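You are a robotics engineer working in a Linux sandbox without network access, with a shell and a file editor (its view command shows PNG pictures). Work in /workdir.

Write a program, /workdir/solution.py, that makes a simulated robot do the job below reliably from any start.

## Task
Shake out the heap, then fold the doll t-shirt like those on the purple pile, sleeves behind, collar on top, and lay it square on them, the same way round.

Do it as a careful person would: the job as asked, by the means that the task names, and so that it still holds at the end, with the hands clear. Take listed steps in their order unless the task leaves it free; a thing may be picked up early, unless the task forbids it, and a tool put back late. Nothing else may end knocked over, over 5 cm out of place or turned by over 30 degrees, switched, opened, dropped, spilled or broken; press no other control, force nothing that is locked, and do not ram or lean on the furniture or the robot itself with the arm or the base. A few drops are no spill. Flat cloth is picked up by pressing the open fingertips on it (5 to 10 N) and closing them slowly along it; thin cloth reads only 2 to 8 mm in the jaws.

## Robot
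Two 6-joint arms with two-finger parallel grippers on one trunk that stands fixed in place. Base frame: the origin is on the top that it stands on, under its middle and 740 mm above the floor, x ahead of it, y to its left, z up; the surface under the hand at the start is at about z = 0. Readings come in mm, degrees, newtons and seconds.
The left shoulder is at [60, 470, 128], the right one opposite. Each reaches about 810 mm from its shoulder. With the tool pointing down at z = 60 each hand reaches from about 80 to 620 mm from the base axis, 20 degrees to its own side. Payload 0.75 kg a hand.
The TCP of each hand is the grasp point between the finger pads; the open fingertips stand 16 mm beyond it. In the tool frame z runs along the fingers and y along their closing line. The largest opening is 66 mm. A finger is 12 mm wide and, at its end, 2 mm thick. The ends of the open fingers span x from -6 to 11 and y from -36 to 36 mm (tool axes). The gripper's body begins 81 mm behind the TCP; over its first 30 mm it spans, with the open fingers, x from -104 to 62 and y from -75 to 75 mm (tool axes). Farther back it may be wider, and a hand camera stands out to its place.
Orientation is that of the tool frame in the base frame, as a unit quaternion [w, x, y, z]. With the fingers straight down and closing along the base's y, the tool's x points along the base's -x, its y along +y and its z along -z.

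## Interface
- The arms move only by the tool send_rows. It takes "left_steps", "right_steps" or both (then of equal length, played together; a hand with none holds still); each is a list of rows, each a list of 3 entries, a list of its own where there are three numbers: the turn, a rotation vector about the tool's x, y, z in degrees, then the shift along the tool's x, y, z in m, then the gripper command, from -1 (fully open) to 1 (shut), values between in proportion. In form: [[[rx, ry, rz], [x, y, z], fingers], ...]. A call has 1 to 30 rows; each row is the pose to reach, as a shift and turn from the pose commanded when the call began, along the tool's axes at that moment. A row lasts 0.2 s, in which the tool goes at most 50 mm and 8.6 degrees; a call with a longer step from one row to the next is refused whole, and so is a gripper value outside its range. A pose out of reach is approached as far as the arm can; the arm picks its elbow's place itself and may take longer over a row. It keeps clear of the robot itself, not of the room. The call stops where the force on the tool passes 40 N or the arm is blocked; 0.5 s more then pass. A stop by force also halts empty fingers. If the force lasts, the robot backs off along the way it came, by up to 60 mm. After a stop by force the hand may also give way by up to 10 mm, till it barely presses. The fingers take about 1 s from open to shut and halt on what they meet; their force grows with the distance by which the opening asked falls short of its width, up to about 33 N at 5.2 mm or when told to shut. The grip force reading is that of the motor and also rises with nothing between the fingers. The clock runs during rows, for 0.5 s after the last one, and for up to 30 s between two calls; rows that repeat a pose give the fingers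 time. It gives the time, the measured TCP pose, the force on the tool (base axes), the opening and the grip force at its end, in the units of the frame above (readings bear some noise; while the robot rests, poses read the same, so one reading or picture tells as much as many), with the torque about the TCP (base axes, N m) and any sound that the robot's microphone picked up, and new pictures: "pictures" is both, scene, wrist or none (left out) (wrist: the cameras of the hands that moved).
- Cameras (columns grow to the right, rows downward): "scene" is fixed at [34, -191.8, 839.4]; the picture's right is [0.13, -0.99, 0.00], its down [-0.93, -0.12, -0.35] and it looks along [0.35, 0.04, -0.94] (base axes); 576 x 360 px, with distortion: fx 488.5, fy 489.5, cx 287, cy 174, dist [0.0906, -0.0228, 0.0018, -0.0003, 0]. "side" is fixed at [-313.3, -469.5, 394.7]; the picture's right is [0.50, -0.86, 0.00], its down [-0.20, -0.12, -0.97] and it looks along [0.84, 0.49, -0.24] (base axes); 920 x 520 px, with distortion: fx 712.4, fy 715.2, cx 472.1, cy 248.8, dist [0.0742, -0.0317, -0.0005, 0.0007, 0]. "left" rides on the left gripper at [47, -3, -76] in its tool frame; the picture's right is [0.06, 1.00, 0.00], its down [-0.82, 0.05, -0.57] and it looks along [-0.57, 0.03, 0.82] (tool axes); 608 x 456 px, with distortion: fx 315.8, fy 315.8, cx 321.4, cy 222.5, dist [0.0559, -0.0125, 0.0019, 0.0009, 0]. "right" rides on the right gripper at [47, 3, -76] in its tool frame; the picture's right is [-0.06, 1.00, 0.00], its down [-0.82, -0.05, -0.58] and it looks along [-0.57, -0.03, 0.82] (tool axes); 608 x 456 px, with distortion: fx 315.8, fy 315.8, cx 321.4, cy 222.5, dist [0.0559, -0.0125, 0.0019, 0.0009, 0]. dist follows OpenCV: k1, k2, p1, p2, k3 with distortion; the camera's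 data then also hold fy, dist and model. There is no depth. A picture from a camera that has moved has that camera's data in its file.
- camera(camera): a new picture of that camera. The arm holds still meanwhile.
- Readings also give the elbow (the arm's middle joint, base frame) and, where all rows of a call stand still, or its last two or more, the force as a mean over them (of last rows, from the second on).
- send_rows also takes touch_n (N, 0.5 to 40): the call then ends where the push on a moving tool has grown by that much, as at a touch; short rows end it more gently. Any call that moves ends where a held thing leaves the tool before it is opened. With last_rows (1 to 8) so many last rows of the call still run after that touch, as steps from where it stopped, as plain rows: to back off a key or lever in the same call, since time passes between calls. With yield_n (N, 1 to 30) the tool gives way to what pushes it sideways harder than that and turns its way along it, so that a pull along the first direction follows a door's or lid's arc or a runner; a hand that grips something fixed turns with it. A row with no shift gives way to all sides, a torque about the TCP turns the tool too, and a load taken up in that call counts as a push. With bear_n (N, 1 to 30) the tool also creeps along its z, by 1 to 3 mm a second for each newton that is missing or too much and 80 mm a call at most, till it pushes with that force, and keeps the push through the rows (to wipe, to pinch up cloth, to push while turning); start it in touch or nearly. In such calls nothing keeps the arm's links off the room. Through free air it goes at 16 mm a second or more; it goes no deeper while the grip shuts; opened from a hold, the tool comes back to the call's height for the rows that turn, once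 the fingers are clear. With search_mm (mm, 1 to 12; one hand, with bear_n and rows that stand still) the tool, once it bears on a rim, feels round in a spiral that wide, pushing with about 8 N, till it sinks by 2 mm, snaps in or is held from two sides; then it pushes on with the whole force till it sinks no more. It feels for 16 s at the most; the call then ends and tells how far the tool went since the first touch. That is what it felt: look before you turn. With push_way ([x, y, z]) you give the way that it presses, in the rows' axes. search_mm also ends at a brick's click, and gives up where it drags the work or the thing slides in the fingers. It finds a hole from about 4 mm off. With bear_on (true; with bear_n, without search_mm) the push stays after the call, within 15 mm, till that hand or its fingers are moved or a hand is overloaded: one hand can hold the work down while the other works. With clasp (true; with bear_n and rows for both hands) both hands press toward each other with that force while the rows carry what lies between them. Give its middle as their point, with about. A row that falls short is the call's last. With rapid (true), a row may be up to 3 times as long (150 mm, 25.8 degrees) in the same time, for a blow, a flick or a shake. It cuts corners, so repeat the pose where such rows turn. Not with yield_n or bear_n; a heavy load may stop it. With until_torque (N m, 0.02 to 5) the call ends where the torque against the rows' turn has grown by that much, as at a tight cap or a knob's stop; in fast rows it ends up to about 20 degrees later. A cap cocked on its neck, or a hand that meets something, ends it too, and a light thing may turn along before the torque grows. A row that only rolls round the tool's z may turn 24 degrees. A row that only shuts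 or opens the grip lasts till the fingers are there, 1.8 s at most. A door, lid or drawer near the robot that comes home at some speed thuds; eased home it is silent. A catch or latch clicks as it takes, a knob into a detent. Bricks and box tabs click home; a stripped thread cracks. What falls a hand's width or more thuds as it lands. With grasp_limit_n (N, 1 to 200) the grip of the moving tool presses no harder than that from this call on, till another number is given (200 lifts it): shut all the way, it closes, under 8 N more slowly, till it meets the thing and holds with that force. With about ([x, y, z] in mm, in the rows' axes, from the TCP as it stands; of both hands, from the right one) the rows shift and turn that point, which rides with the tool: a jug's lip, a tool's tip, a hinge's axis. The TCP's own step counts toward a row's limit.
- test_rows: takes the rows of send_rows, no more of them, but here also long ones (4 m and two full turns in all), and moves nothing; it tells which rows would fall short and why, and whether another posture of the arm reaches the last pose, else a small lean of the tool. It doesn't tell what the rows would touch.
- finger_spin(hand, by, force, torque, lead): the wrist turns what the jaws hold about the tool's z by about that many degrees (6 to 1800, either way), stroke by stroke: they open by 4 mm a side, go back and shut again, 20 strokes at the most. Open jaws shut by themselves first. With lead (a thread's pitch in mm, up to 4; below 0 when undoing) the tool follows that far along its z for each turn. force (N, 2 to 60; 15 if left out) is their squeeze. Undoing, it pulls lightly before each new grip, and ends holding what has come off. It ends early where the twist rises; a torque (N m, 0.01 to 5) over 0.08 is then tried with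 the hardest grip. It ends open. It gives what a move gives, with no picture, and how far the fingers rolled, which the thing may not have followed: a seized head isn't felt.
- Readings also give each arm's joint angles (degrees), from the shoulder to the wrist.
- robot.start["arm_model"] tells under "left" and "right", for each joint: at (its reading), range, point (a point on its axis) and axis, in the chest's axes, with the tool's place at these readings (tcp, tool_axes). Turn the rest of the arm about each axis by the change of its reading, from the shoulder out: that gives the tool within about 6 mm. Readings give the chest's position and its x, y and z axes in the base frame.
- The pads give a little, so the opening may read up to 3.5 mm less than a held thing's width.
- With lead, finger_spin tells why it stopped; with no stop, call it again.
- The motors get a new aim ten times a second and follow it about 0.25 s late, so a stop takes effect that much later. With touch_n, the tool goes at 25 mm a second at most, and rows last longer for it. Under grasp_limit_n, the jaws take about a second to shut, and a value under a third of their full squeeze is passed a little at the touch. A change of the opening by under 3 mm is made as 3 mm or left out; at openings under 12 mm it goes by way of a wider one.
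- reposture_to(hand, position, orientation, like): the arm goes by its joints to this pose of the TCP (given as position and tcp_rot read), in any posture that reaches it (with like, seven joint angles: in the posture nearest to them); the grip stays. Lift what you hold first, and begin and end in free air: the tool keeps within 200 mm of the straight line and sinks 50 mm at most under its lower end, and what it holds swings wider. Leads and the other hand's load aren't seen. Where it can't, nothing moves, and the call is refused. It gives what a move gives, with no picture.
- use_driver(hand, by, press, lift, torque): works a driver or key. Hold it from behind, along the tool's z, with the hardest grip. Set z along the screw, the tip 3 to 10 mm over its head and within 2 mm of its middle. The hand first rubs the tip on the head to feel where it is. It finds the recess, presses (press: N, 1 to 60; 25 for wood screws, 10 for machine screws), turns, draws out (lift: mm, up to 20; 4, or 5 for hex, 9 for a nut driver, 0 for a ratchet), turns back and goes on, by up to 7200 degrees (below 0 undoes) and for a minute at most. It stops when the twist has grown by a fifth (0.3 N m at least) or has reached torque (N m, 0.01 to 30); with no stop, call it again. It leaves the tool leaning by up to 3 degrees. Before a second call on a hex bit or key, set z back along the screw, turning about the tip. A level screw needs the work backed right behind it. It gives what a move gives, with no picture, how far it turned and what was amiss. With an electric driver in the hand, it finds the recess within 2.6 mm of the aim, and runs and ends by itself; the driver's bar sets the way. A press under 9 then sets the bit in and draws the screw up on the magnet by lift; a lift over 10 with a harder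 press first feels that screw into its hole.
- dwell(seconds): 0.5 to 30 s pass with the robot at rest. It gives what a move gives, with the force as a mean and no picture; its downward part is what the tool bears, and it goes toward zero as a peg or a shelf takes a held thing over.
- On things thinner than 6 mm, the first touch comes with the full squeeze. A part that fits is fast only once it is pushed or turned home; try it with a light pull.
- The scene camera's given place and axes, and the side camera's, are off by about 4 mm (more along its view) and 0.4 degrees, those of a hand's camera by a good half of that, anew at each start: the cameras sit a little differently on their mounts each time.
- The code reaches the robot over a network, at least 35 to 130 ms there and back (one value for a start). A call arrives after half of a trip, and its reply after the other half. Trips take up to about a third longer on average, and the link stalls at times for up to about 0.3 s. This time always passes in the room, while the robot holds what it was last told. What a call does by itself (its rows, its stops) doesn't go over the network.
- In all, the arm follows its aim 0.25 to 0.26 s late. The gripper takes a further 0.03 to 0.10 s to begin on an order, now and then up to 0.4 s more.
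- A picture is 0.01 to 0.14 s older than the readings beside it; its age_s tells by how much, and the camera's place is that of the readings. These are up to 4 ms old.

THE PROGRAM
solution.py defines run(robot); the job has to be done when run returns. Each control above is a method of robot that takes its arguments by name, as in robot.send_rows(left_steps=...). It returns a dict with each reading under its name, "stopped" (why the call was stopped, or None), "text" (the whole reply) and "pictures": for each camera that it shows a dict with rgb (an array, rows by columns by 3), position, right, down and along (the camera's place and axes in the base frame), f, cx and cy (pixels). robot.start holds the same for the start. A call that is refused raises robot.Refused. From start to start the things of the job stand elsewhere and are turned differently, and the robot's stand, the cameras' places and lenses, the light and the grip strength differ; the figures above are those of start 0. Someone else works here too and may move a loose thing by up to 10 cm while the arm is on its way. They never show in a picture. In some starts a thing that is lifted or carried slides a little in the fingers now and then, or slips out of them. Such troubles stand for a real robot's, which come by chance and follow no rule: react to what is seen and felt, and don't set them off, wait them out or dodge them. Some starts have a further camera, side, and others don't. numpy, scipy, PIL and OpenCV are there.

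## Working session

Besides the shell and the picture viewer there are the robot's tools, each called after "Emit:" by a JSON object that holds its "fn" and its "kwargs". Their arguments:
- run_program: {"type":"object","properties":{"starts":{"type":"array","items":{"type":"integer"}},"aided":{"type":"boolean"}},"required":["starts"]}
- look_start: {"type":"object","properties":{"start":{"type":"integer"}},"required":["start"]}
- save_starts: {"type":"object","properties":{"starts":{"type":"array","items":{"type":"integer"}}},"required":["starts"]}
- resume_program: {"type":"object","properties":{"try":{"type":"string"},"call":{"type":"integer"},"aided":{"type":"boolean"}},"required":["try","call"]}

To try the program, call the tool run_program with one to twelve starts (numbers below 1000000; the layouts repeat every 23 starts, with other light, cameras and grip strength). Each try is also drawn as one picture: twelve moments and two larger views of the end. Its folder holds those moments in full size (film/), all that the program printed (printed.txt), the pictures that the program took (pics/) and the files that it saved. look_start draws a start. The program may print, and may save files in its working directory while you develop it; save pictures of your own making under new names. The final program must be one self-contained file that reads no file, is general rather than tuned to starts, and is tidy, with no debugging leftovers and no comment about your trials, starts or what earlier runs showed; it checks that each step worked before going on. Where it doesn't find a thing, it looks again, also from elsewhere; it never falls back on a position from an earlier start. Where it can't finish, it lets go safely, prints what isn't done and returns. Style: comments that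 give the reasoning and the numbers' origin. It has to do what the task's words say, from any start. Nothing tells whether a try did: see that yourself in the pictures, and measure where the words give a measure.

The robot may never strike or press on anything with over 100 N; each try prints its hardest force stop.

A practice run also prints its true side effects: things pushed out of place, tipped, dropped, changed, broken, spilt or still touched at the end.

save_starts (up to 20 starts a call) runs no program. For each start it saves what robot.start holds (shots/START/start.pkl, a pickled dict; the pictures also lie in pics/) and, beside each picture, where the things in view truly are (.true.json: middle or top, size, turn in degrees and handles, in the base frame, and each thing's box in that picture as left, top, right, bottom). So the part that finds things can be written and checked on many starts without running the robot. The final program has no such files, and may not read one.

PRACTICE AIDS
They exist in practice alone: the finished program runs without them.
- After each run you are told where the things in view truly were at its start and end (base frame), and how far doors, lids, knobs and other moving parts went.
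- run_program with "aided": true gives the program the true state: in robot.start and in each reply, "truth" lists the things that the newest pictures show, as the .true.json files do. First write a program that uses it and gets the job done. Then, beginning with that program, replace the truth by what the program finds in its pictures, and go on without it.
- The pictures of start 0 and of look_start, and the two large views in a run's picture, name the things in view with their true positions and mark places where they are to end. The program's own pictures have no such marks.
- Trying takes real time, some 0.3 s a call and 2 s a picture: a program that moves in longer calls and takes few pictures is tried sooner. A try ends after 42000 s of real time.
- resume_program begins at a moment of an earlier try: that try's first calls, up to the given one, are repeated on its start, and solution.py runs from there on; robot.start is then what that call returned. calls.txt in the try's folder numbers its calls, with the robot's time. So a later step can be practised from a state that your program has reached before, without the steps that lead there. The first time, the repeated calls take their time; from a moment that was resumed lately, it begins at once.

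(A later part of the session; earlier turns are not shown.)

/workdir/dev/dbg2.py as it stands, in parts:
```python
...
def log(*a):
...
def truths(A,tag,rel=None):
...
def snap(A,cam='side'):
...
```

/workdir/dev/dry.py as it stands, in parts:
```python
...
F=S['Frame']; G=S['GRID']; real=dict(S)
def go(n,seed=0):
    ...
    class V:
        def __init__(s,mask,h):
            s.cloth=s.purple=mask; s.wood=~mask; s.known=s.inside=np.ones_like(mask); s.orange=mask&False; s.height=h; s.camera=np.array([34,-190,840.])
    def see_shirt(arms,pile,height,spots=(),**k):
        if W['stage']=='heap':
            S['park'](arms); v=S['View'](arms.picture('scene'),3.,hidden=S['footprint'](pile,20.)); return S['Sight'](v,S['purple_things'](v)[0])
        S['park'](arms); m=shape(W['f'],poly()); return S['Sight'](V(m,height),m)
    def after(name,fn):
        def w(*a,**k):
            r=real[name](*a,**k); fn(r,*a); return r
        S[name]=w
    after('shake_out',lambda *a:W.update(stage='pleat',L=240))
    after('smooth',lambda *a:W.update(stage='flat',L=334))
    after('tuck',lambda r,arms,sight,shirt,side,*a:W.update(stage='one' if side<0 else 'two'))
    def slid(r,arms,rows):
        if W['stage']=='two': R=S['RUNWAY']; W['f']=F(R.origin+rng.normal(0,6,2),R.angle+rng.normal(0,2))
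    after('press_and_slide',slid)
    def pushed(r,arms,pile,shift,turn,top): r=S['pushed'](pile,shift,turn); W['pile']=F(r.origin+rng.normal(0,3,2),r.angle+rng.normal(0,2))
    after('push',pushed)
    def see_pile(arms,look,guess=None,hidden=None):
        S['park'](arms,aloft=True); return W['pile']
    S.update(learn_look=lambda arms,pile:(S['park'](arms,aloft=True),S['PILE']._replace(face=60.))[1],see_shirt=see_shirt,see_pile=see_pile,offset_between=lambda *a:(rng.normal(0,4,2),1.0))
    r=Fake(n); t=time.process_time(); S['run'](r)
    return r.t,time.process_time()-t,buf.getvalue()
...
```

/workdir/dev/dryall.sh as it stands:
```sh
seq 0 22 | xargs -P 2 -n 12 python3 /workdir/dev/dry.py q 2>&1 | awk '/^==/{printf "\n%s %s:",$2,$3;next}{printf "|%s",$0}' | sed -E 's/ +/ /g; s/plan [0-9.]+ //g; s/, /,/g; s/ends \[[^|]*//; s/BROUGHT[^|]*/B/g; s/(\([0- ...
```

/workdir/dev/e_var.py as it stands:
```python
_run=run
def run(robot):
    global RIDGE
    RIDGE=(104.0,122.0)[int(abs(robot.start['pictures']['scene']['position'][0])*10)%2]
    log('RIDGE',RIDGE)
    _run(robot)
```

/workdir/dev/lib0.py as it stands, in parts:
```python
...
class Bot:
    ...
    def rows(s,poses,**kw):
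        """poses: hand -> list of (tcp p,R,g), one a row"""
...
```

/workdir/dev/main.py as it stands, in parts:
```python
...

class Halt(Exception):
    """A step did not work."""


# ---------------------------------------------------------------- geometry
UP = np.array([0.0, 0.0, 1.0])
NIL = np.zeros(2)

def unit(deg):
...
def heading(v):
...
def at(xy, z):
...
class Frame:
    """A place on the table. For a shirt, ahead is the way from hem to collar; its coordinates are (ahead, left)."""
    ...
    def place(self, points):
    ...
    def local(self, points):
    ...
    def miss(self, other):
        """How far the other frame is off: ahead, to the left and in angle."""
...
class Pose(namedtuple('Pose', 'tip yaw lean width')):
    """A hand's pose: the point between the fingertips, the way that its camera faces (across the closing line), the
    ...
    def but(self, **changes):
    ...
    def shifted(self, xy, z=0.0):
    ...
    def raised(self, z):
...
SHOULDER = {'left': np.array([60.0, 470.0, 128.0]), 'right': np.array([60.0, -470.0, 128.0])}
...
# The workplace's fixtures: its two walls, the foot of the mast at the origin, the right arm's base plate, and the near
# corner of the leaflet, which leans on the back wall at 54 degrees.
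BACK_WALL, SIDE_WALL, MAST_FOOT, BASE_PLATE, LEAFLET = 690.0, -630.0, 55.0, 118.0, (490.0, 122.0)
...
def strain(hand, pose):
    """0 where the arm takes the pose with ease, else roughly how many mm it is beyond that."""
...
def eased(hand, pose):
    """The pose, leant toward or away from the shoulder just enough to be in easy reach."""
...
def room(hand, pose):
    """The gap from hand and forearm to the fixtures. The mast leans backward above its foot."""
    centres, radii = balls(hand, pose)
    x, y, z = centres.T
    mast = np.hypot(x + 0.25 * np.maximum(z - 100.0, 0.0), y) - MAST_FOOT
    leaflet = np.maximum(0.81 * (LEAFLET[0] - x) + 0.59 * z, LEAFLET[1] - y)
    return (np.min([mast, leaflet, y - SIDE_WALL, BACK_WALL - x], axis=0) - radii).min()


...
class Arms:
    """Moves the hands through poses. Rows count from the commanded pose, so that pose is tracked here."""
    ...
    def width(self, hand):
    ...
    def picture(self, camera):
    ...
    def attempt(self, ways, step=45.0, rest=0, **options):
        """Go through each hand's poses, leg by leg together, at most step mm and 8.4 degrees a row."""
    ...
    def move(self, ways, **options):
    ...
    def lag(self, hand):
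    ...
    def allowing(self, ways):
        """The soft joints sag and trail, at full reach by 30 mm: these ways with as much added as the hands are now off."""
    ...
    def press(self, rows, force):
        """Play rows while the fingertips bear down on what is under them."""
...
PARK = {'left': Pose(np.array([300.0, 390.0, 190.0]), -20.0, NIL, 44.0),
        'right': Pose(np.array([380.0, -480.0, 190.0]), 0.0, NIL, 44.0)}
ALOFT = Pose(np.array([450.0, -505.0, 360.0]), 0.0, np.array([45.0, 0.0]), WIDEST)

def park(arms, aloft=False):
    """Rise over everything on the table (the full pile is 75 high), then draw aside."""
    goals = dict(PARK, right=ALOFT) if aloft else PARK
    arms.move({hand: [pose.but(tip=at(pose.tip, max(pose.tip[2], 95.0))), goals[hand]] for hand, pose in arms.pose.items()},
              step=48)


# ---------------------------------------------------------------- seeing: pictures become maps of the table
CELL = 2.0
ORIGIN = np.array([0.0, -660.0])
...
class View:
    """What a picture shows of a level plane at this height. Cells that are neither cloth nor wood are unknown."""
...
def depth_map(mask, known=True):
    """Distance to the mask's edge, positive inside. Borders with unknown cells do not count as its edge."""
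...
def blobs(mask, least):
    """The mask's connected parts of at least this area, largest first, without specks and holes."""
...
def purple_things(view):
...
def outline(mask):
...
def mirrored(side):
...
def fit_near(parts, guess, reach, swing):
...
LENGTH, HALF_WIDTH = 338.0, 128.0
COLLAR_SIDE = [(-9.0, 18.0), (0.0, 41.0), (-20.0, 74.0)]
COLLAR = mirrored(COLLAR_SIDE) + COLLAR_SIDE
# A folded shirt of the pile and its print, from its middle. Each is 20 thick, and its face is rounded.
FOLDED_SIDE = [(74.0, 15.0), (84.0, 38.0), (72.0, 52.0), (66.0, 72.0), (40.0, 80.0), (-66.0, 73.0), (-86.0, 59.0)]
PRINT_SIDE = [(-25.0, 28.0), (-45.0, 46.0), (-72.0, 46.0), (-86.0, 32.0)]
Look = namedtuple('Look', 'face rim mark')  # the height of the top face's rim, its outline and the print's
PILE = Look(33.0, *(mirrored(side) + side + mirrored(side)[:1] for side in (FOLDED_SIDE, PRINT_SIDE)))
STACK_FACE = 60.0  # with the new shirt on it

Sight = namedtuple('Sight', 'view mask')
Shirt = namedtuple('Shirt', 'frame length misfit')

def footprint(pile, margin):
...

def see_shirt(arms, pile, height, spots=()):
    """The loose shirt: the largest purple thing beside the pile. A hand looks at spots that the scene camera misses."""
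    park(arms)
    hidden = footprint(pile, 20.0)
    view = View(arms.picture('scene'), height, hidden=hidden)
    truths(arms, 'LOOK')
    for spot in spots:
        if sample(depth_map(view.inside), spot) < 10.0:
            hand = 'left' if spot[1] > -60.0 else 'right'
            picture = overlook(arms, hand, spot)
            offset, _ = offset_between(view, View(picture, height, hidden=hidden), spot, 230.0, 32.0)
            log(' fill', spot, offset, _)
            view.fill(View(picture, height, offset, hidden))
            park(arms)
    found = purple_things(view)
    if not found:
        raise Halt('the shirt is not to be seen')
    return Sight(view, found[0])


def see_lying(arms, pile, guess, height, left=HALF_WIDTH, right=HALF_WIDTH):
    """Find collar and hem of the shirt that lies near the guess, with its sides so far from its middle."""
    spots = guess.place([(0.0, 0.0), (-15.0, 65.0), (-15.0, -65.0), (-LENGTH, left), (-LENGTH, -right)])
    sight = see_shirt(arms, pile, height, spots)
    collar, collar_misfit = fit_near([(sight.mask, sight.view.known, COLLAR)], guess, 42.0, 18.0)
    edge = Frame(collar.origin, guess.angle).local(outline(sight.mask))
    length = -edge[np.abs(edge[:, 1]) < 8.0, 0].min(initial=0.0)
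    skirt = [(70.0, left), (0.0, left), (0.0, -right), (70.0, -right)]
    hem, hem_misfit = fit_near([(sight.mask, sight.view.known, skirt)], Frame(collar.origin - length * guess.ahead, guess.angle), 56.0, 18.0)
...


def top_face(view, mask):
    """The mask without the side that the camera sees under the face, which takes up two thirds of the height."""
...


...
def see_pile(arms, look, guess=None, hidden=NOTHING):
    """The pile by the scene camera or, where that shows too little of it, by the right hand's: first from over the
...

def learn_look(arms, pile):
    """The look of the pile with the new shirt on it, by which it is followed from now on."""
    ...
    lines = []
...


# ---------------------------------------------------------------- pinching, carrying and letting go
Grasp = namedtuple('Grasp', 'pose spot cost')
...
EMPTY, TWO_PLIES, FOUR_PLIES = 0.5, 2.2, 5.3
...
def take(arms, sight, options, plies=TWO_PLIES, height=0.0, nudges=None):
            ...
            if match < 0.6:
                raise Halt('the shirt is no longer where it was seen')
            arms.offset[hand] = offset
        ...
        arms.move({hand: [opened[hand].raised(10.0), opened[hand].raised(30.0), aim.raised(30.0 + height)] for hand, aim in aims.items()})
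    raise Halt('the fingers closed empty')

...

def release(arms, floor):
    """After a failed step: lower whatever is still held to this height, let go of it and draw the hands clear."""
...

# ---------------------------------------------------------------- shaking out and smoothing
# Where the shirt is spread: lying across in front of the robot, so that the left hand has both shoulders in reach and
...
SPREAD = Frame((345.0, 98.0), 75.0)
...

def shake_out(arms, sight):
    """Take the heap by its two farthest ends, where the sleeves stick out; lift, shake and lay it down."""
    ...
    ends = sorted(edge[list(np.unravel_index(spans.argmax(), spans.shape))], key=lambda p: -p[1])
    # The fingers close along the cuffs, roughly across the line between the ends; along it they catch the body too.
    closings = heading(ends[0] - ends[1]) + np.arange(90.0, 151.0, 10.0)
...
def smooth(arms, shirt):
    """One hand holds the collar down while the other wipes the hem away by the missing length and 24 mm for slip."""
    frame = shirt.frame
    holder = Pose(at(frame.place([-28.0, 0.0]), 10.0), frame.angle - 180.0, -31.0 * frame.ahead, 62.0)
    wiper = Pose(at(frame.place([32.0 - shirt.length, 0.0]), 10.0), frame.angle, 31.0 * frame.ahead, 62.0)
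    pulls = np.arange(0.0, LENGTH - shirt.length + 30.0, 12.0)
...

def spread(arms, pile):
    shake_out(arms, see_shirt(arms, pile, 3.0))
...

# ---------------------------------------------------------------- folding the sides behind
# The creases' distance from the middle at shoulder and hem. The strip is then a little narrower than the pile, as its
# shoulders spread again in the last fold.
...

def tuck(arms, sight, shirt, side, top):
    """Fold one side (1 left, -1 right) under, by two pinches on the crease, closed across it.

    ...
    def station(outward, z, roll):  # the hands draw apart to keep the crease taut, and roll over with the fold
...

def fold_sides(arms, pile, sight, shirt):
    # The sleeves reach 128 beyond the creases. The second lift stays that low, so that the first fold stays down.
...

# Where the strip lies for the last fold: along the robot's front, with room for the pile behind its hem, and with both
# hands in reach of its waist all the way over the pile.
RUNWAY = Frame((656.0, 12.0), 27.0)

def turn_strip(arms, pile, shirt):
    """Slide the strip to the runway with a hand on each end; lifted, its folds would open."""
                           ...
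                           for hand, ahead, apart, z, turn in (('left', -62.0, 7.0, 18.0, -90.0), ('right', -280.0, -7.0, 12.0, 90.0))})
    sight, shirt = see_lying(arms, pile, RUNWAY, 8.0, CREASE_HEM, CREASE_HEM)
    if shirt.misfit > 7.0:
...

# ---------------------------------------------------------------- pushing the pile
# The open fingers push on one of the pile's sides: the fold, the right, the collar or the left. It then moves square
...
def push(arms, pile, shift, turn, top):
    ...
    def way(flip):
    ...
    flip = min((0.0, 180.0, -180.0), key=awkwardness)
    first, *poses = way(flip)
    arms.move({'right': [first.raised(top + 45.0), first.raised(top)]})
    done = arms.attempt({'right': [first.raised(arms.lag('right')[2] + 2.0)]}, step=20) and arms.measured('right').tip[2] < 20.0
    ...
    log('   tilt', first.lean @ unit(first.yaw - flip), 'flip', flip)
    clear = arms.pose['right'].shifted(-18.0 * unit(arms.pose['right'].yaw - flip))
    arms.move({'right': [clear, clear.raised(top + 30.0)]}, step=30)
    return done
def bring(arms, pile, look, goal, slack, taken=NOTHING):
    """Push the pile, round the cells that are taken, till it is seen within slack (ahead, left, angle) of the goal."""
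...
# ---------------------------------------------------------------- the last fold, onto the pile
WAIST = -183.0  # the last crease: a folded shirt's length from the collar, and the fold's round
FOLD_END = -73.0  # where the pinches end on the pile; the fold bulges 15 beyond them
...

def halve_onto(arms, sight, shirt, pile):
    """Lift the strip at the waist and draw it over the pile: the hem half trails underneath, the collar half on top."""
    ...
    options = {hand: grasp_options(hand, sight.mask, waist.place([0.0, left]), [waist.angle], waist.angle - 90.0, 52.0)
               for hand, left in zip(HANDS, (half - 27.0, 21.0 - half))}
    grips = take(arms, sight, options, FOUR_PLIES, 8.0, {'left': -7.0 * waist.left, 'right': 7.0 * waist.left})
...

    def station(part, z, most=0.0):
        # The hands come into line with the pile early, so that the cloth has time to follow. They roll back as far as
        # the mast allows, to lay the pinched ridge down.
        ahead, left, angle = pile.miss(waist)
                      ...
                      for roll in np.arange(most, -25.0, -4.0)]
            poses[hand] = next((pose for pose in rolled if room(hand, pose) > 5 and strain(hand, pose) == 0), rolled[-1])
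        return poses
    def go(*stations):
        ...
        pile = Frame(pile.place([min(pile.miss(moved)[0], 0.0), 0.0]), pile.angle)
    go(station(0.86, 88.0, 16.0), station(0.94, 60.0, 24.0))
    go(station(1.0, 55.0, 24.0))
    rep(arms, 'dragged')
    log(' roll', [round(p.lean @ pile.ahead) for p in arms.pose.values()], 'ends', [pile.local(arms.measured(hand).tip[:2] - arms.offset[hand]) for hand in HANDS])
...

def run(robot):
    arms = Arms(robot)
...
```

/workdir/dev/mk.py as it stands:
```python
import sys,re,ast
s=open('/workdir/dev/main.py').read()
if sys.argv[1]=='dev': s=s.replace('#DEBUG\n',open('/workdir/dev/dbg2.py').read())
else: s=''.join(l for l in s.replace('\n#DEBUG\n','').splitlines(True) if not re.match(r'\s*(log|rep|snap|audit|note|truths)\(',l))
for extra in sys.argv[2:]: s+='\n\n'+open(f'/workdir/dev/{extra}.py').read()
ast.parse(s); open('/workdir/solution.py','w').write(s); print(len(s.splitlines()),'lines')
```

```bash
cd /workdir && python3 - <<'EOF'
import re
p='dev/main.py'; s=open(p).read()
def rep(a,b,n=1):
    global s
    assert s.count(a)==n,(a,s.count(a)); s=s.replace(a,b)
def between(a,b,new):
    global s
    i=s.index(a); j=s.index(b,i) if b else len(s); s=s[:i]+new+s[j:]
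rep('''class Halt(Exception):
    """A step did not work."""
''','''class Halt(Exception):
    """A step did not work."""


class Missed(Halt):
    """A pinch did not find the cloth. Nothing has been lifted, so a new look and another try may do."""
''')
rep("which leans on the back wall at 54 degrees.","which stands before the back wall at 61 degrees.")
rep("0.81 * (LEAFLET[0] - x) + 0.59 * z","0.87 * (LEAFLET[0] - x) + 0.49 * z")
between("def park(arms, aloft=False):","# ---------------------------------------------------------------- seeing: pictures",'''def park(arms, aloft=False):
    """Rise over everything on the table (the full pile is 75 high), then draw aside, the left hand round the leaflet."""
    ways = {hand: [pose.but(tip=at(pose.tip, max(pose.tip[2], 95.0)))] * 2 for hand, pose in arms.pose.items()}
    ways['left'][1] = ways['left'][0].shifted((min(0.0, LEAFLET[0] - 60.0 - arms.pose['left'].tip[0]), 0.0))
    goals = dict(PARK, right=ALOFT) if aloft else PARK
    arms.move({hand: way + [goals[hand]] for hand, way in ways.items()}, step=48)


''')
rep('''COLLAR = mirrored(COLLAR_SIDE) + COLLAR_SIDE
''','''COLLAR = mirrored(COLLAR_SIDE) + COLLAR_SIDE
CHEST_SIDE = [(-104.0, 18.0), (-115.0, 38.0), (-140.0, 45.0), (-165.0, 36.0)]  # the upper part of the print
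CHEST = mirrored(CHEST_SIDE) + CHEST_SIDE
# The side creases' distance from the middle at shoulder and hem. The strip is then a little narrower than the pile, as
# its springy folds spread again in the last step.
CREASE_TOP, CREASE_HEM = 76.0, 72.0
''')
rep('''Shirt = namedtuple('Shirt', 'frame length misfit')''','''Shirt = namedtuple('Shirt', 'frame length open_sides misfit')  # sides are 1 for left and -1 for right''')
rep("def see_shirt(arms, pile, height, spots=()):","def see_shirt(arms, pile, spots=(), height=5.0):")
between("def see_lying(","def top_face(",'''def see_lying(arms, pile, guess):
    """Find collar and hem of the shirt that lies near the guess, and which of its sleeves still stick out."""
    spots = guess.place([(0.0, 0.0), (-15.0, 65.0), (-15.0, -65.0), (-LENGTH, 100.0), (-LENGTH, -100.0)])
    sight = see_shirt(arms, pile, spots)
    for reach in (42.0, 140.0):  # the wider search is for a shirt that someone has moved
        collar, collar_misfit = fit_near([(sight.mask, sight.view.known, COLLAR)], guess, reach, 18.0)
        if collar_misfit < 4.5:
            break
    edge = Frame(collar.origin, guess.angle).local(outline(sight.mask))
    length = -edge[np.abs(edge[:, 1]) < 8.0, 0].min(initial=0.0)
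    open_sides = [side for side in (-1, 1) if (side * edge[edge[:, 0] > -170.0, 1]).max(initial=0.0) > HALF_WIDTH]
    left, right = (side * (HALF_WIDTH if side in open_sides else CREASE_HEM) for side in (1, -1))
    skirt = [(70.0, left), (0.0, left), (0.0, right), (70.0, right)]
    hem, hem_misfit = fit_near([(sight.mask, sight.view.known, skirt)], Frame(collar.origin - length * guess.ahead, guess.angle), 56.0, 18.0)
    axis = collar.origin - hem.origin
    log('lying', collar.origin, collar.angle, collar_misfit, '|', hem.origin, hem.angle, hem_misfit, '|', heading(axis), np.linalg.norm(axis))
    return sight, Shirt(Frame(collar.origin, heading(axis)), float(np.linalg.norm(axis)), open_sides, max(collar_misfit, hem_misfit))


''')
between("def learn_look(","# ---------------------------------------------------------------- pinching",'''def see_top(arms, pile):
    """The new shirt on the pile: the look of the two together, by which they are followed from now on, and its collar."""
    park(arms, aloft=True)
    view = View(arms.picture('scene'), STACK_FACE, hidden=~footprint(pile, 90.0))
    things, marks = purple_things(view), blobs(view.orange, 1200.0)
    if not things or not marks:
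        raise Halt('the folded shirt is not to be seen')
    lines = []
    for mask in (top_face(view, things[0]), marks[0]):
        corners = cv2.approxPolyDP(pile.local(outline(mask)).astype(np.float32), 3.0, True)[:, 0]
        corners = corners[::1 if cv2.contourArea(corners, oriented=True) > 0 else -1]
        lines.append(np.vstack([corners, corners[:1]]))
    collar, misfit = fit_near([(things[0], view.known, COLLAR), (marks[0], view.known, CHEST)],
                              Frame(pile.place([84.0, 0.0]), pile.angle), 42.0, 18.0)
    log('TOP', pile.miss(collar), misfit, lines[0].min(0), lines[0].max(0))
    truths(arms, 'LAID')
    snap(arms)
    return Look(STACK_FACE, *lines), collar if misfit < 5.0 else None


''')
rep("raise Halt('the shirt is no longer where it was seen')","raise Missed('the shirt is no longer where it was seen')")
rep("raise Halt('the fingers closed empty')","raise Missed('the fingers closed empty')")
between("def release(","# ---------------------------------------------------------------- shaking",'''def release(arms):
    """After a failed step: lower whatever is still held to the pile's height, let go of it and draw the hands clear."""
    holding = {hand: pose for hand, pose in arms.pose.items() if pose.width == 0 and arms.width(hand) >= EMPTY}
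    if holding:
        arms.attempt({hand: [pose.but(tip=at(pose.tip, min(pose.tip[2], 60.0)))] for hand, pose in holding.items()}, step=30)
    arms.attempt({hand: [pose.but(width=max(pose.width, 30.0))] for hand, pose in arms.pose.items()}, rest=2)
    park(arms)


def press_and_slide(arms, rows, force=5.0):
    """Slide cloth under the open fingertips. The poses lie a row apart, 10 mm over the touch."""
    arms.move({hand: [poses[0].raised(75.0), poses[0]] for hand, poses in rows.items()})
    if not arms.press({hand: [eased(hand, pose) for pose in poses[:1] * 4 + poses + poses[-1:]] for hand, poses in rows.items()}, force):
        raise Halt('a hand was stopped on the cloth')
    rep(arms, 'slid', rows)


''')
between("def shake_out(","    # The fingers close along the cuffs",'''def shake_out(arms, sight, again):
    """Take the shirt by its cuffs; lift, shake and lay it down. The sleeves are the heap's two farthest ends, and once
    it has been laid down by them, they are what reaches farthest to its sides."""
    edge = outline(sight.mask)
    spans = np.abs((edge[:, None] - edge) @ SPREAD.left) if again else np.linalg.norm(edge[:, None] - edge, axis=-1)
    ends = sorted(edge[list(np.unravel_index(spans.argmax(), spans.shape))], key=lambda p: -p[1])
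''')
between("def spread(arms, pile):","def tuck(",'''# ---------------------------------------------------------------- folding the sides behind
''')
rep('''def tuck(arms, sight, shirt, side, top):
    """Fold one side (1 left, -1 right) under, by two pinches on the crease, closed across it.''','''def tuck(arms, sight, shirt):
    """Fold an open side under, by two pinches on the crease, closed across it.''')
rep('''    frame = shirt.frame
    out = side * frame.left
''','''    frame, side = shirt.frame, shirt.open_sides[0]
    out = side * frame.left
    # The sleeves reach 128 beyond the creases. The second lift stays that low, so that the first fold stays down.
    top = 140.0 if len(shirt.open_sides) == 2 else 125.0
''')
between("def fold_sides(","# Where the strip lies","")
rep("def turn_strip(arms, pile, shirt):","def turn_strip(arms, shirt):")
between("    sight, shirt = see_lying(arms, pile, RUNWAY, 8.0","# ---------------------------------------------------------------- pushing",'''

def make_strip(arms, pile):
    """Look at the shirt and do what it needs next, till it lies on the runway with both sides folded behind."""
    guess, shakes, trouble = None, 0, 'it does not stay as it is laid'
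    for _ in range(14):  # six rounds if all goes well
        try:
            if guess is None:
                if shakes == 3:
                    break
                shake_out(arms, see_shirt(arms, pile), shakes > 0)
                guess, shakes = SPREAD, shakes + 1
            sight, shirt = see_lying(arms, pile, guess)
            guess = shirt.frame
            if shirt.misfit > 7.0:
                guess, trouble = None, 'it does not lie flat'
            elif len(shirt.open_sides) == 2 and shirt.length < LENGTH - 16.0:
                smooth(arms, shirt)
            elif not blobs(sight.view.orange & sight.mask, 1200.0):
                guess, trouble = None, 'it does not lie face up'
            elif shirt.open_sides:
                tuck(arms, sight, shirt)
            elif (np.abs(RUNWAY.miss(shirt.frame)) > (25.0, 25.0, 6.0)).any():
                turn_strip(arms, shirt)
                guess = RUNWAY
            else:
                return sight, shirt
        except Halt as why:
            log('TROUBLE', why)
            trouble = why
            release(arms)
    raise Halt(f'the shirt is not folded: {trouble}')


''')
between("WAIST = -183.0","def halve_onto(",'''WAIST = -182.0  # the last crease: a folded shirt's length from the collar, and the fold's round
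FOLD_END = -73.0  # where the pinches end on the pile; the fold bulges 15 beyond them
RIDGE = 104.0  # draws the hem up over the pile's edge rather than against it; higher, the sleeves would drop out


''')
rep("(half - 27.0, 21.0 - half)","(half - 29.0, 21.0 - half)")
rep('''    def station(part, z, most=0.0):
        # The hands come into line with the pile early, so that the cloth has time to follow. They roll back as far as
        # the mast allows, to lay the pinched ridge down.''','''    def station(part, z, most=0.0):
        # The hands come into line with the pile early, so that the cloth has time to follow. They roll back a little,
        # as the mast allows, to lay the pinched ridge down.''')
rep("if room(hand, pose) > 5 and strain(hand, pose) == 0), rolled[-1])","if room(hand, pose) > 16 and strain(hand, pose) == 0), rolled[-1])")
rep('''    go(station(0.86, 88.0, 16.0), station(0.94, 60.0, 24.0))
    go(station(1.0, 55.0, 24.0))
''','''    go(station(0.86, 0.8 * RIDGE, 8.0), station(0.94, 60.0, 8.0))
    go(station(1.0, 55.0, 8.0))
    log(' force', np.array(arms.reading['left_contact_force']), np.array(arms.reading['left_joint angles']))
''')
between("def run(robot):",None,'''def lay_on(arms, sight, shirt, pile):
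    for _ in range(2):
        try:
            return halve_onto(arms, sight, shirt, pile)
        except Missed:
            release(arms)
            sight, shirt = see_lying(arms, pile, shirt.frame)
    return halve_onto(arms, sight, shirt, pile)


YOKE = -52.0  # just under the neckline, from the collar


def nudge_top(arms, pile, collar, off):
    pivot = pile.place([FOLD_END, 0.0])
    touch = Frame(pivot, pile.angle).local(collar.place([YOKE, -12.0 * np.sign(off)]))
    swing = -np.degrees((off + 2.0 * np.sign(off)) / touch[0])
    press_and_slide(arms, {'right': [Pose(at(Frame(pivot, pile.angle + part * swing).place(touch) + arms.offset['right'], STACK_FACE + 2.0),
                                          pile.angle + part * swing, NIL, 60.0) for part in (0, 0, 0, 0, 0.25, 0.5, 0.75, 1, 1)]}, TOP_FORCE)


TOP_FORCE = 2.0


def square_up(arms, pile):
    """Swing the collar half about the fold, under a light press, till it lies over the pile's middle."""
    look, collar = see_top(arms, pile)
    for _ in range(2):
        off = pile.local(collar.place([YOKE, 0.0]))[1] if collar else 0.0
        if abs(off) < 5.0:
            break
        nudge_top(arms, pile, collar, off)
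        look, collar = see_top(arms, pile)
    return look, collar


def clear_of_arm(place):
    """This place of the pile or, if the new shirt's fold would touch the right arm's base there, a little farther out."""
    out = place.origin - SHOULDER['right'][:2]
    return Frame(place.origin + max(0.0, BASE_PLATE + 108.0 - np.linalg.norm(out)) * unit(heading(out)), place.angle)


def run(robot):
    arms = Arms(robot)
    try:
        pile = see_pile(arms, PILE)
        sight, shirt = make_strip(arms, pile)
        snap(arms)
        home = see_pile(arms, PILE, pile, depth_map(sight.mask) > -12.0)
        stage = Frame(shirt.frame.place([-shirt.length - 114.0, 0.0]), shirt.frame.angle)
        pile = lay_on(arms, sight, shirt, bring(arms, home, PILE, stage, (22.0, 16.0, 8.0), sight.mask))
        look, collar = square_up(arms, pile)
        bring(arms, pile, look, clear_of_arm(home), (16.0, 16.0, 8.0))
        park(arms, aloft=True)
        snap(arms, 'scene')
        truths(arms, 'END')
        snap(arms)
    except Halt as why:
        print('Not done:', why)
        log('HALT', why)
        release(arms)
''')
open(p,'w').write(s)
p='dev/dry.py'; s=open(p).read()
rep("def see_shirt(arms,pile,height,spots=(),**k):","def see_shirt(arms,pile,spots=(),height=5.):")
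rep("s.orange=mask&False","s.orange=mask")
rep("after('tuck',lambda r,arms,sight,shirt,side,*a:W.update(stage='one' if side<0 else 'two'))","after('tuck',lambda r,arms,sight,shirt:W.update(stage='one' if len(shirt.open_sides)==2 else 'two'))")
rep("def slid(r,arms,rows):","def slid(r,arms,rows,*a):")
rep("learn_look=lambda arms,pile:(S['park'](arms,aloft=True),S['PILE']._replace(face=60.))[1]","see_top=lambda arms,pile:(S['park'](arms,aloft=True),(S['PILE']._replace(face=60.),F(pile.place([88,rng.normal(0,14)]),pile.angle)))[1]")
open(p,'w').write(s)
p='dev/dbg2.py'; s=open(p).read()
open('dev/e_var.py','w').write('''_run=run
def run(robot):
    global RIDGE,TOP_FORCE,press_and_slide
    k=int(abs(robot.start['pictures']['scene']['position'][0])*10)
    RIDGE=(104.0,90.0)[k%2]; TOP_FORCE=(1.0,4.0,0.0)[k%3]
    _ps=press_and_slide
    def press_and_slide(arms,rows,force=5.0):
        if force: return _ps(arms,rows,force)
        P=rows['right']; arms.move({'right':[P[0].raised(60),P[0].raised(14)]})
        arms.move(arms.allowing({'right':[P[0].raised(-6)]}),step=10); rep(arms,'down',rows)
        dz=arms.lag('right')[2]+3
        arms.move({'right':[p.raised(dz-8) for p in P[3:]]}); rep(arms,'slid',rows)
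    log('VAR',RIDGE,TOP_FORCE)
    _run(robot)
''')
EOF
python3 dev/mk.py dev && python3 dev/dry.py v 2 | cut -c1-170 | tail -52 | grep -v "^  e\|tilt\|down" ; python3 - <<'EOF'
import pickle
for n in range(100,160):
    s=pickle.load(open(f'/workdir/shots/{n}/start.pkl','rb')); k=int(abs(s['pictures']['scene']['position'][0])*10)
    print(n,n%23,k%2,k%3,'s' if 'side' in s['pictures'] else '-',end='; ')
EOF
```

```text
1112 lines
 from [-40  75] [-325   74]
tucked t=88.6 | l [257  81  17] e=[0 0 0] w=6 | r [ 177 -196   17] e=[0 0 0] w=6
lying [345  96] 74.1 0.8 | [ 248 -229] 73.1 2.4 | 73.3 339.3
slid t=106.2 | l [607 -13   2] e=[0 0 7] w=30.0 | r [ 400 -118    2] e=[0 0 7] w=30.0
   NEAR -39.2 [430 -13  95] [ 400 -118   95]
lying [658  16] 26.0 0.8 | [ 352 -136] 26.0 2.6 | 26.4 341.3
  plan 535.5 [(1, 132, -5), (1, 115, 26)]
  off [-3 -1  2] with [-3  2] 0.0
  plan 283.8 [(1, 114, 24)]
  off [ 1  4 -0] with [-3  3] -1.0
BROUGHT 1.0 [-4  4 -0] 141.2
 grasp [('left', ([472, -19]), -64, ([ 16, -31])), ('right', ([ 518, -113]), -64, ([-7, 13]))]
 offset right [-4  3] 100.0
pinch t=152.2 | l [470 -15   2] e=[0 0 7] w=6 | r [ 515 -112    2] e=[0 0 7] w=6
  miss [([-1,  6]), ([ 1, -2])]
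 band -74.9 79.8 grips [ 2 54] [  0 -58]
  at [(([ 0, -0,  0]), 6), (([0, 0, 0]), 6)]
  at [(([0, 0, 0]), 6), (([0, 0, 0]), 6)]
  at [(([0, 0, 0]), 6), (([ 0, -0,  0]), 6)]
MID [52  5  0] 4.0
  at [(([-0,  0,  0]), 6), (([-0, -0,  0]), 6)]
  at [(([-0, -0,  0]), 6), (([-0, -0,  0]), 6)]
 force [-0  1 -0] [ 0 -4  0 99 -0 86  0]
dragged t=160.6 | l [ 152 -163   55] e=[0 0 0] w=6 | r [ 204 -273   55] e=[0 0 0] w=6
 roll [4, 8] ends [([-71,  61]), ([-73, -65])]
slid t=172.4 | r [ 279 -179    2] e=[0 0 7] w=60.0
slid t=182.4 | r [ 278 -179    2] e=[0 0 7] w=60.0
  plan 564.8 [(3, 162, -36), (3, 88, 16)]
  off [-4  2  2] with [-4  3] 0.0
  plan 281.0 [(3, 91, 16)]
  off [-9  1 -1] with [-4  2] -1.0
BROUGHT 1.0 [-9  1  1] 215.2

100 8 0 1 s; 101 9 0 1 s; 102 10 0 1 s; 103 11 1 0 s; 104 12 0 2 s; 105 13 0 0 s; 106 14 1 2 s; 107 15 0 0 s; 108 16 0 0 s; 109 17 0 0 s; 110 18 0 2 s; 111 19 1 2 s; 112 20 0 1 s; 113 21 1 1 s; 114 22 1 1 s; 115 0 0 1 s; 116 1 0 0 s; 117 2 0 2 s; 118 3 1 2 s; 119 4 0 2 s; 120 5 1 2 s; 121 6 1 1 s; 122 7 1 1 s; 123 8 0 2 s; 124 9 0 2 s; 125 10 0 1 s; 126 11 1 2 s; 127 12 0 0 s; 128 13 1 0 s; 129 14 1 2 s; 130 15 1 1 s; 131 16 1 1 s; 132 17 0 0 s; 133 18 1 0 s; 134 19 1 2 s; 135 20 0 1 s; 136 21 1 2 s; 137 22 0 2 s; 138 0 1 0 s; 139 1 0 1 s; 140 2 0 2 s; 141 3 0 1 s; 142 4 1 2 s; 143 5 0 0 s; 144 6 1 0 s; 145 7 0 0 s; 146 8 0 1 s; 147 9 0 2 s; 148 10 1 2 s; 149 11 1 2 s; 150 12 1 2 s; 151 13 1 0 s; 152 14 1 0 s; 153 15 0 1 s; 154 16 0 1 s; 155 17 1 0 s; 156 18 1 2 s; 157 19 1 1 s; 158 20 1 2 s; 159 21 0 0 s; 
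```

```bash
cd /workdir && python3 - <<'EOF'
p='dev/main.py'; s=open(p).read()
i=s.index("    ways = {hand: [pose.but(tip=at(pose.tip, max(pose.tip[2], 95.0)))] * 2"); j=s.index("    goals = dict(PARK")
s=s[:i]+'''    ways = {hand: [pose.but(tip=at(pose.tip, max(pose.tip[2], 95.0)))] for hand, pose in arms.pose.items()}
    if arms.pose['left'].tip[0] > LEAFLET[0] - 40.0:
        ways['left'].append(ways['left'][0].but(tip=at(np.array(LEAFLET) - 60.0, 140.0)))
'''+s[j:]
open(p,'w').write(s)
EOF
python3 dev/mk.py dev && cat dev/dryall.sh && sh dev/dryall.sh 2>&1 | tail -20 | cut -c1-200
```

```text
1113 lines
seq 0 22 | xargs -P 2 -n 12 python3 /workdir/dev/dry.py q 2>&1 | awk '/^==/{printf "\n%s %s:",$2,$3;next}{printf "|%s",$0}' | sed -E 's/ +/ /g; s/plan [0-9.]+ //g; s/, /,/g; s/ends \[[^|]*//; s/BROUGHT[^|]*/B/g; s/(\([0-9],[0-9-]+,[0-9-]+\)),\([^]]*\]/\1/g; s/[][]//g; s/\| /|/g' | cut -c1-260
15 193:|(1,115,26)|(1,91,0)|B|roll 8,12 |(3,128,-26)|(3,77,4)|B
16 215:|NEAR 13.8 315 -45 18  462 -138 96|(2,97,29)|(1,217,27)|B|roll 8,8 |(0,82,12)|(3,313,-71)|B
17 204:|(1,163,41)|(1,84,-8)|B|roll 8,8 |(3,241,-35)|B
18 196:|(2,82,6)|(1,264,13)|B|roll 8,8 |(3,115,8)|(3,170,-30)|B
19 206:|(1,136,20)|(1,206,-20)|B|roll 8,8 |(3,338,-5)|B
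20 221:|(2,97,22)|(1,174,28)|B|roll 4,8 |(0,82,12)|(3,224,-54)|(2,21,-3)|(1,11,0)|B
21 193:|(2,97,22)|(1,154,23)|B|roll 8,10 |(0,123,-11)|(3,229,-37)|B
22 185:|(1,236,-2)|B|roll 4,6 |(3,136,-20)|(3,109,18)|B
0 217:|NEAR 19.7 329 -48 18  472 -150 99|(1,136,-10)|(1,163,15)|B|roll 8,8 |(3,162,-36)|(3,130,31)|B
1 211:|(2,115,17)|(1,257,30)|B|roll 8,8 |(3,97,22)|(3,235,-70)|(1,17,0)|ROOM right 10.1  343 -559 14 63.3 4 9|ROOM right 10.1  343 -559 122 63.3 4 9|B
2 214:|(1,132,-5)|(1,114,24)|B|roll 4,8 |(3,162,-36)|(3,91,16)|B
3 194:|(1,258,18)|B|roll 4,8 |(3,172,-31)|(3,86,14)|B
4 184:|NEAR 19.3 253 -87 18  396 -195 82|(1,183,50)|(1,105,-6)|B|roll 8,9 |(3,275,-41)|B
5 205:|(1,192,45)|(1,84,-17)|B|roll 4,8 |(3,270,-24)|B
6 193:|(2,97,7)|(1,207,40)|B|roll 7,9 |(0,58,4)|(3,271,-50)|B
7 185:|(1,136,20)|(1,146,-24)|B|roll 0,8 |(3,279,9)|B
8 196:|(2,97,0)|(1,256,46)|B|roll 7,8 |(3,97,0)|(3,193,-50)|B
9 217:|(1,97,22)|(1,144,-18)|(1,25,-3)|(3,27,-2)|B|roll 8,8 |(3,247,3)|B
10 211:|(2,115,17)|(1,297,31)|B|roll -4,8 |(3,115,17)|(3,242,-64)|B
11 216:|(2,115,17)|(1,252,30)|B|roll 8,6 |(0,82,12)|(3,339,-60)|B
```

```bash
cd /workdir && python3 - <<'EOF'
p='dev/main.py'; s=open(p).read()
a="    first, *poses = way(flip)\n"
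assert s.count(a)==1
s=s.replace(a,a+"    if room('right', first) < 0 and abs(shift) < 50.0:  # so small a gain is not worth brushing the wall\n        return False\n")
s=s.replace("clear_of_arm(home), (16.0, 16.0, 8.0))","clear_of_arm(home), (18.0, 20.0, 10.0))")
open(p,'w').write(s)
EOF
python3 dev/mk.py dev && python3 dev/dry.py q 1 | tail -3 && python3 dev/mk.py dev e_var && cp dev/main.py dev/main_037.py
```

```text
1115 lines
   ROOM right 12.0 [ 345 -560   14] 65.8 [4 9]
   ROOM right 12.0 [ 345 -560  122] 65.8 [4 9]
BROUGHT 1.0 [-1 -0  4] 209.4
1131 lines
```

```bash
cd /workdir && python3 - <<'EOF'
p='dev/main.py'; s=open(p).read()
a="    clear = arms.pose['right'].shifted(-18.0 * unit(arms.pose['right'].yaw - flip))\n"
assert s.count(a)==1
s=s.replace(a,"    last = arms.pose['right']\n    clear = last.shifted(-np.clip(room('right', last), 8.0, 18.0) * unit(last.yaw - flip))\n")
s=s.replace("    if room('right', first) < 0 and abs(shift) < 50.0:  # so small a gain is not worth brushing the wall\n        return False\n","")
open(p,'w').write(s)
EOF
python3 dev/mk.py dev && python3 dev/dry.py q 1 | tail -3 && python3 dev/mk.py dev e_var && cp dev/main.py dev/main_037.py
```

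```text
1114 lines
   ROOM right 2.9 [ 349 -551   14] 65.8 [4 9]
   ROOM right 2.9 [ 349 -551  122] 65.8 [4 9]
BROUGHT 1.0 [-1 -0  4] 209.4
1130 lines
```

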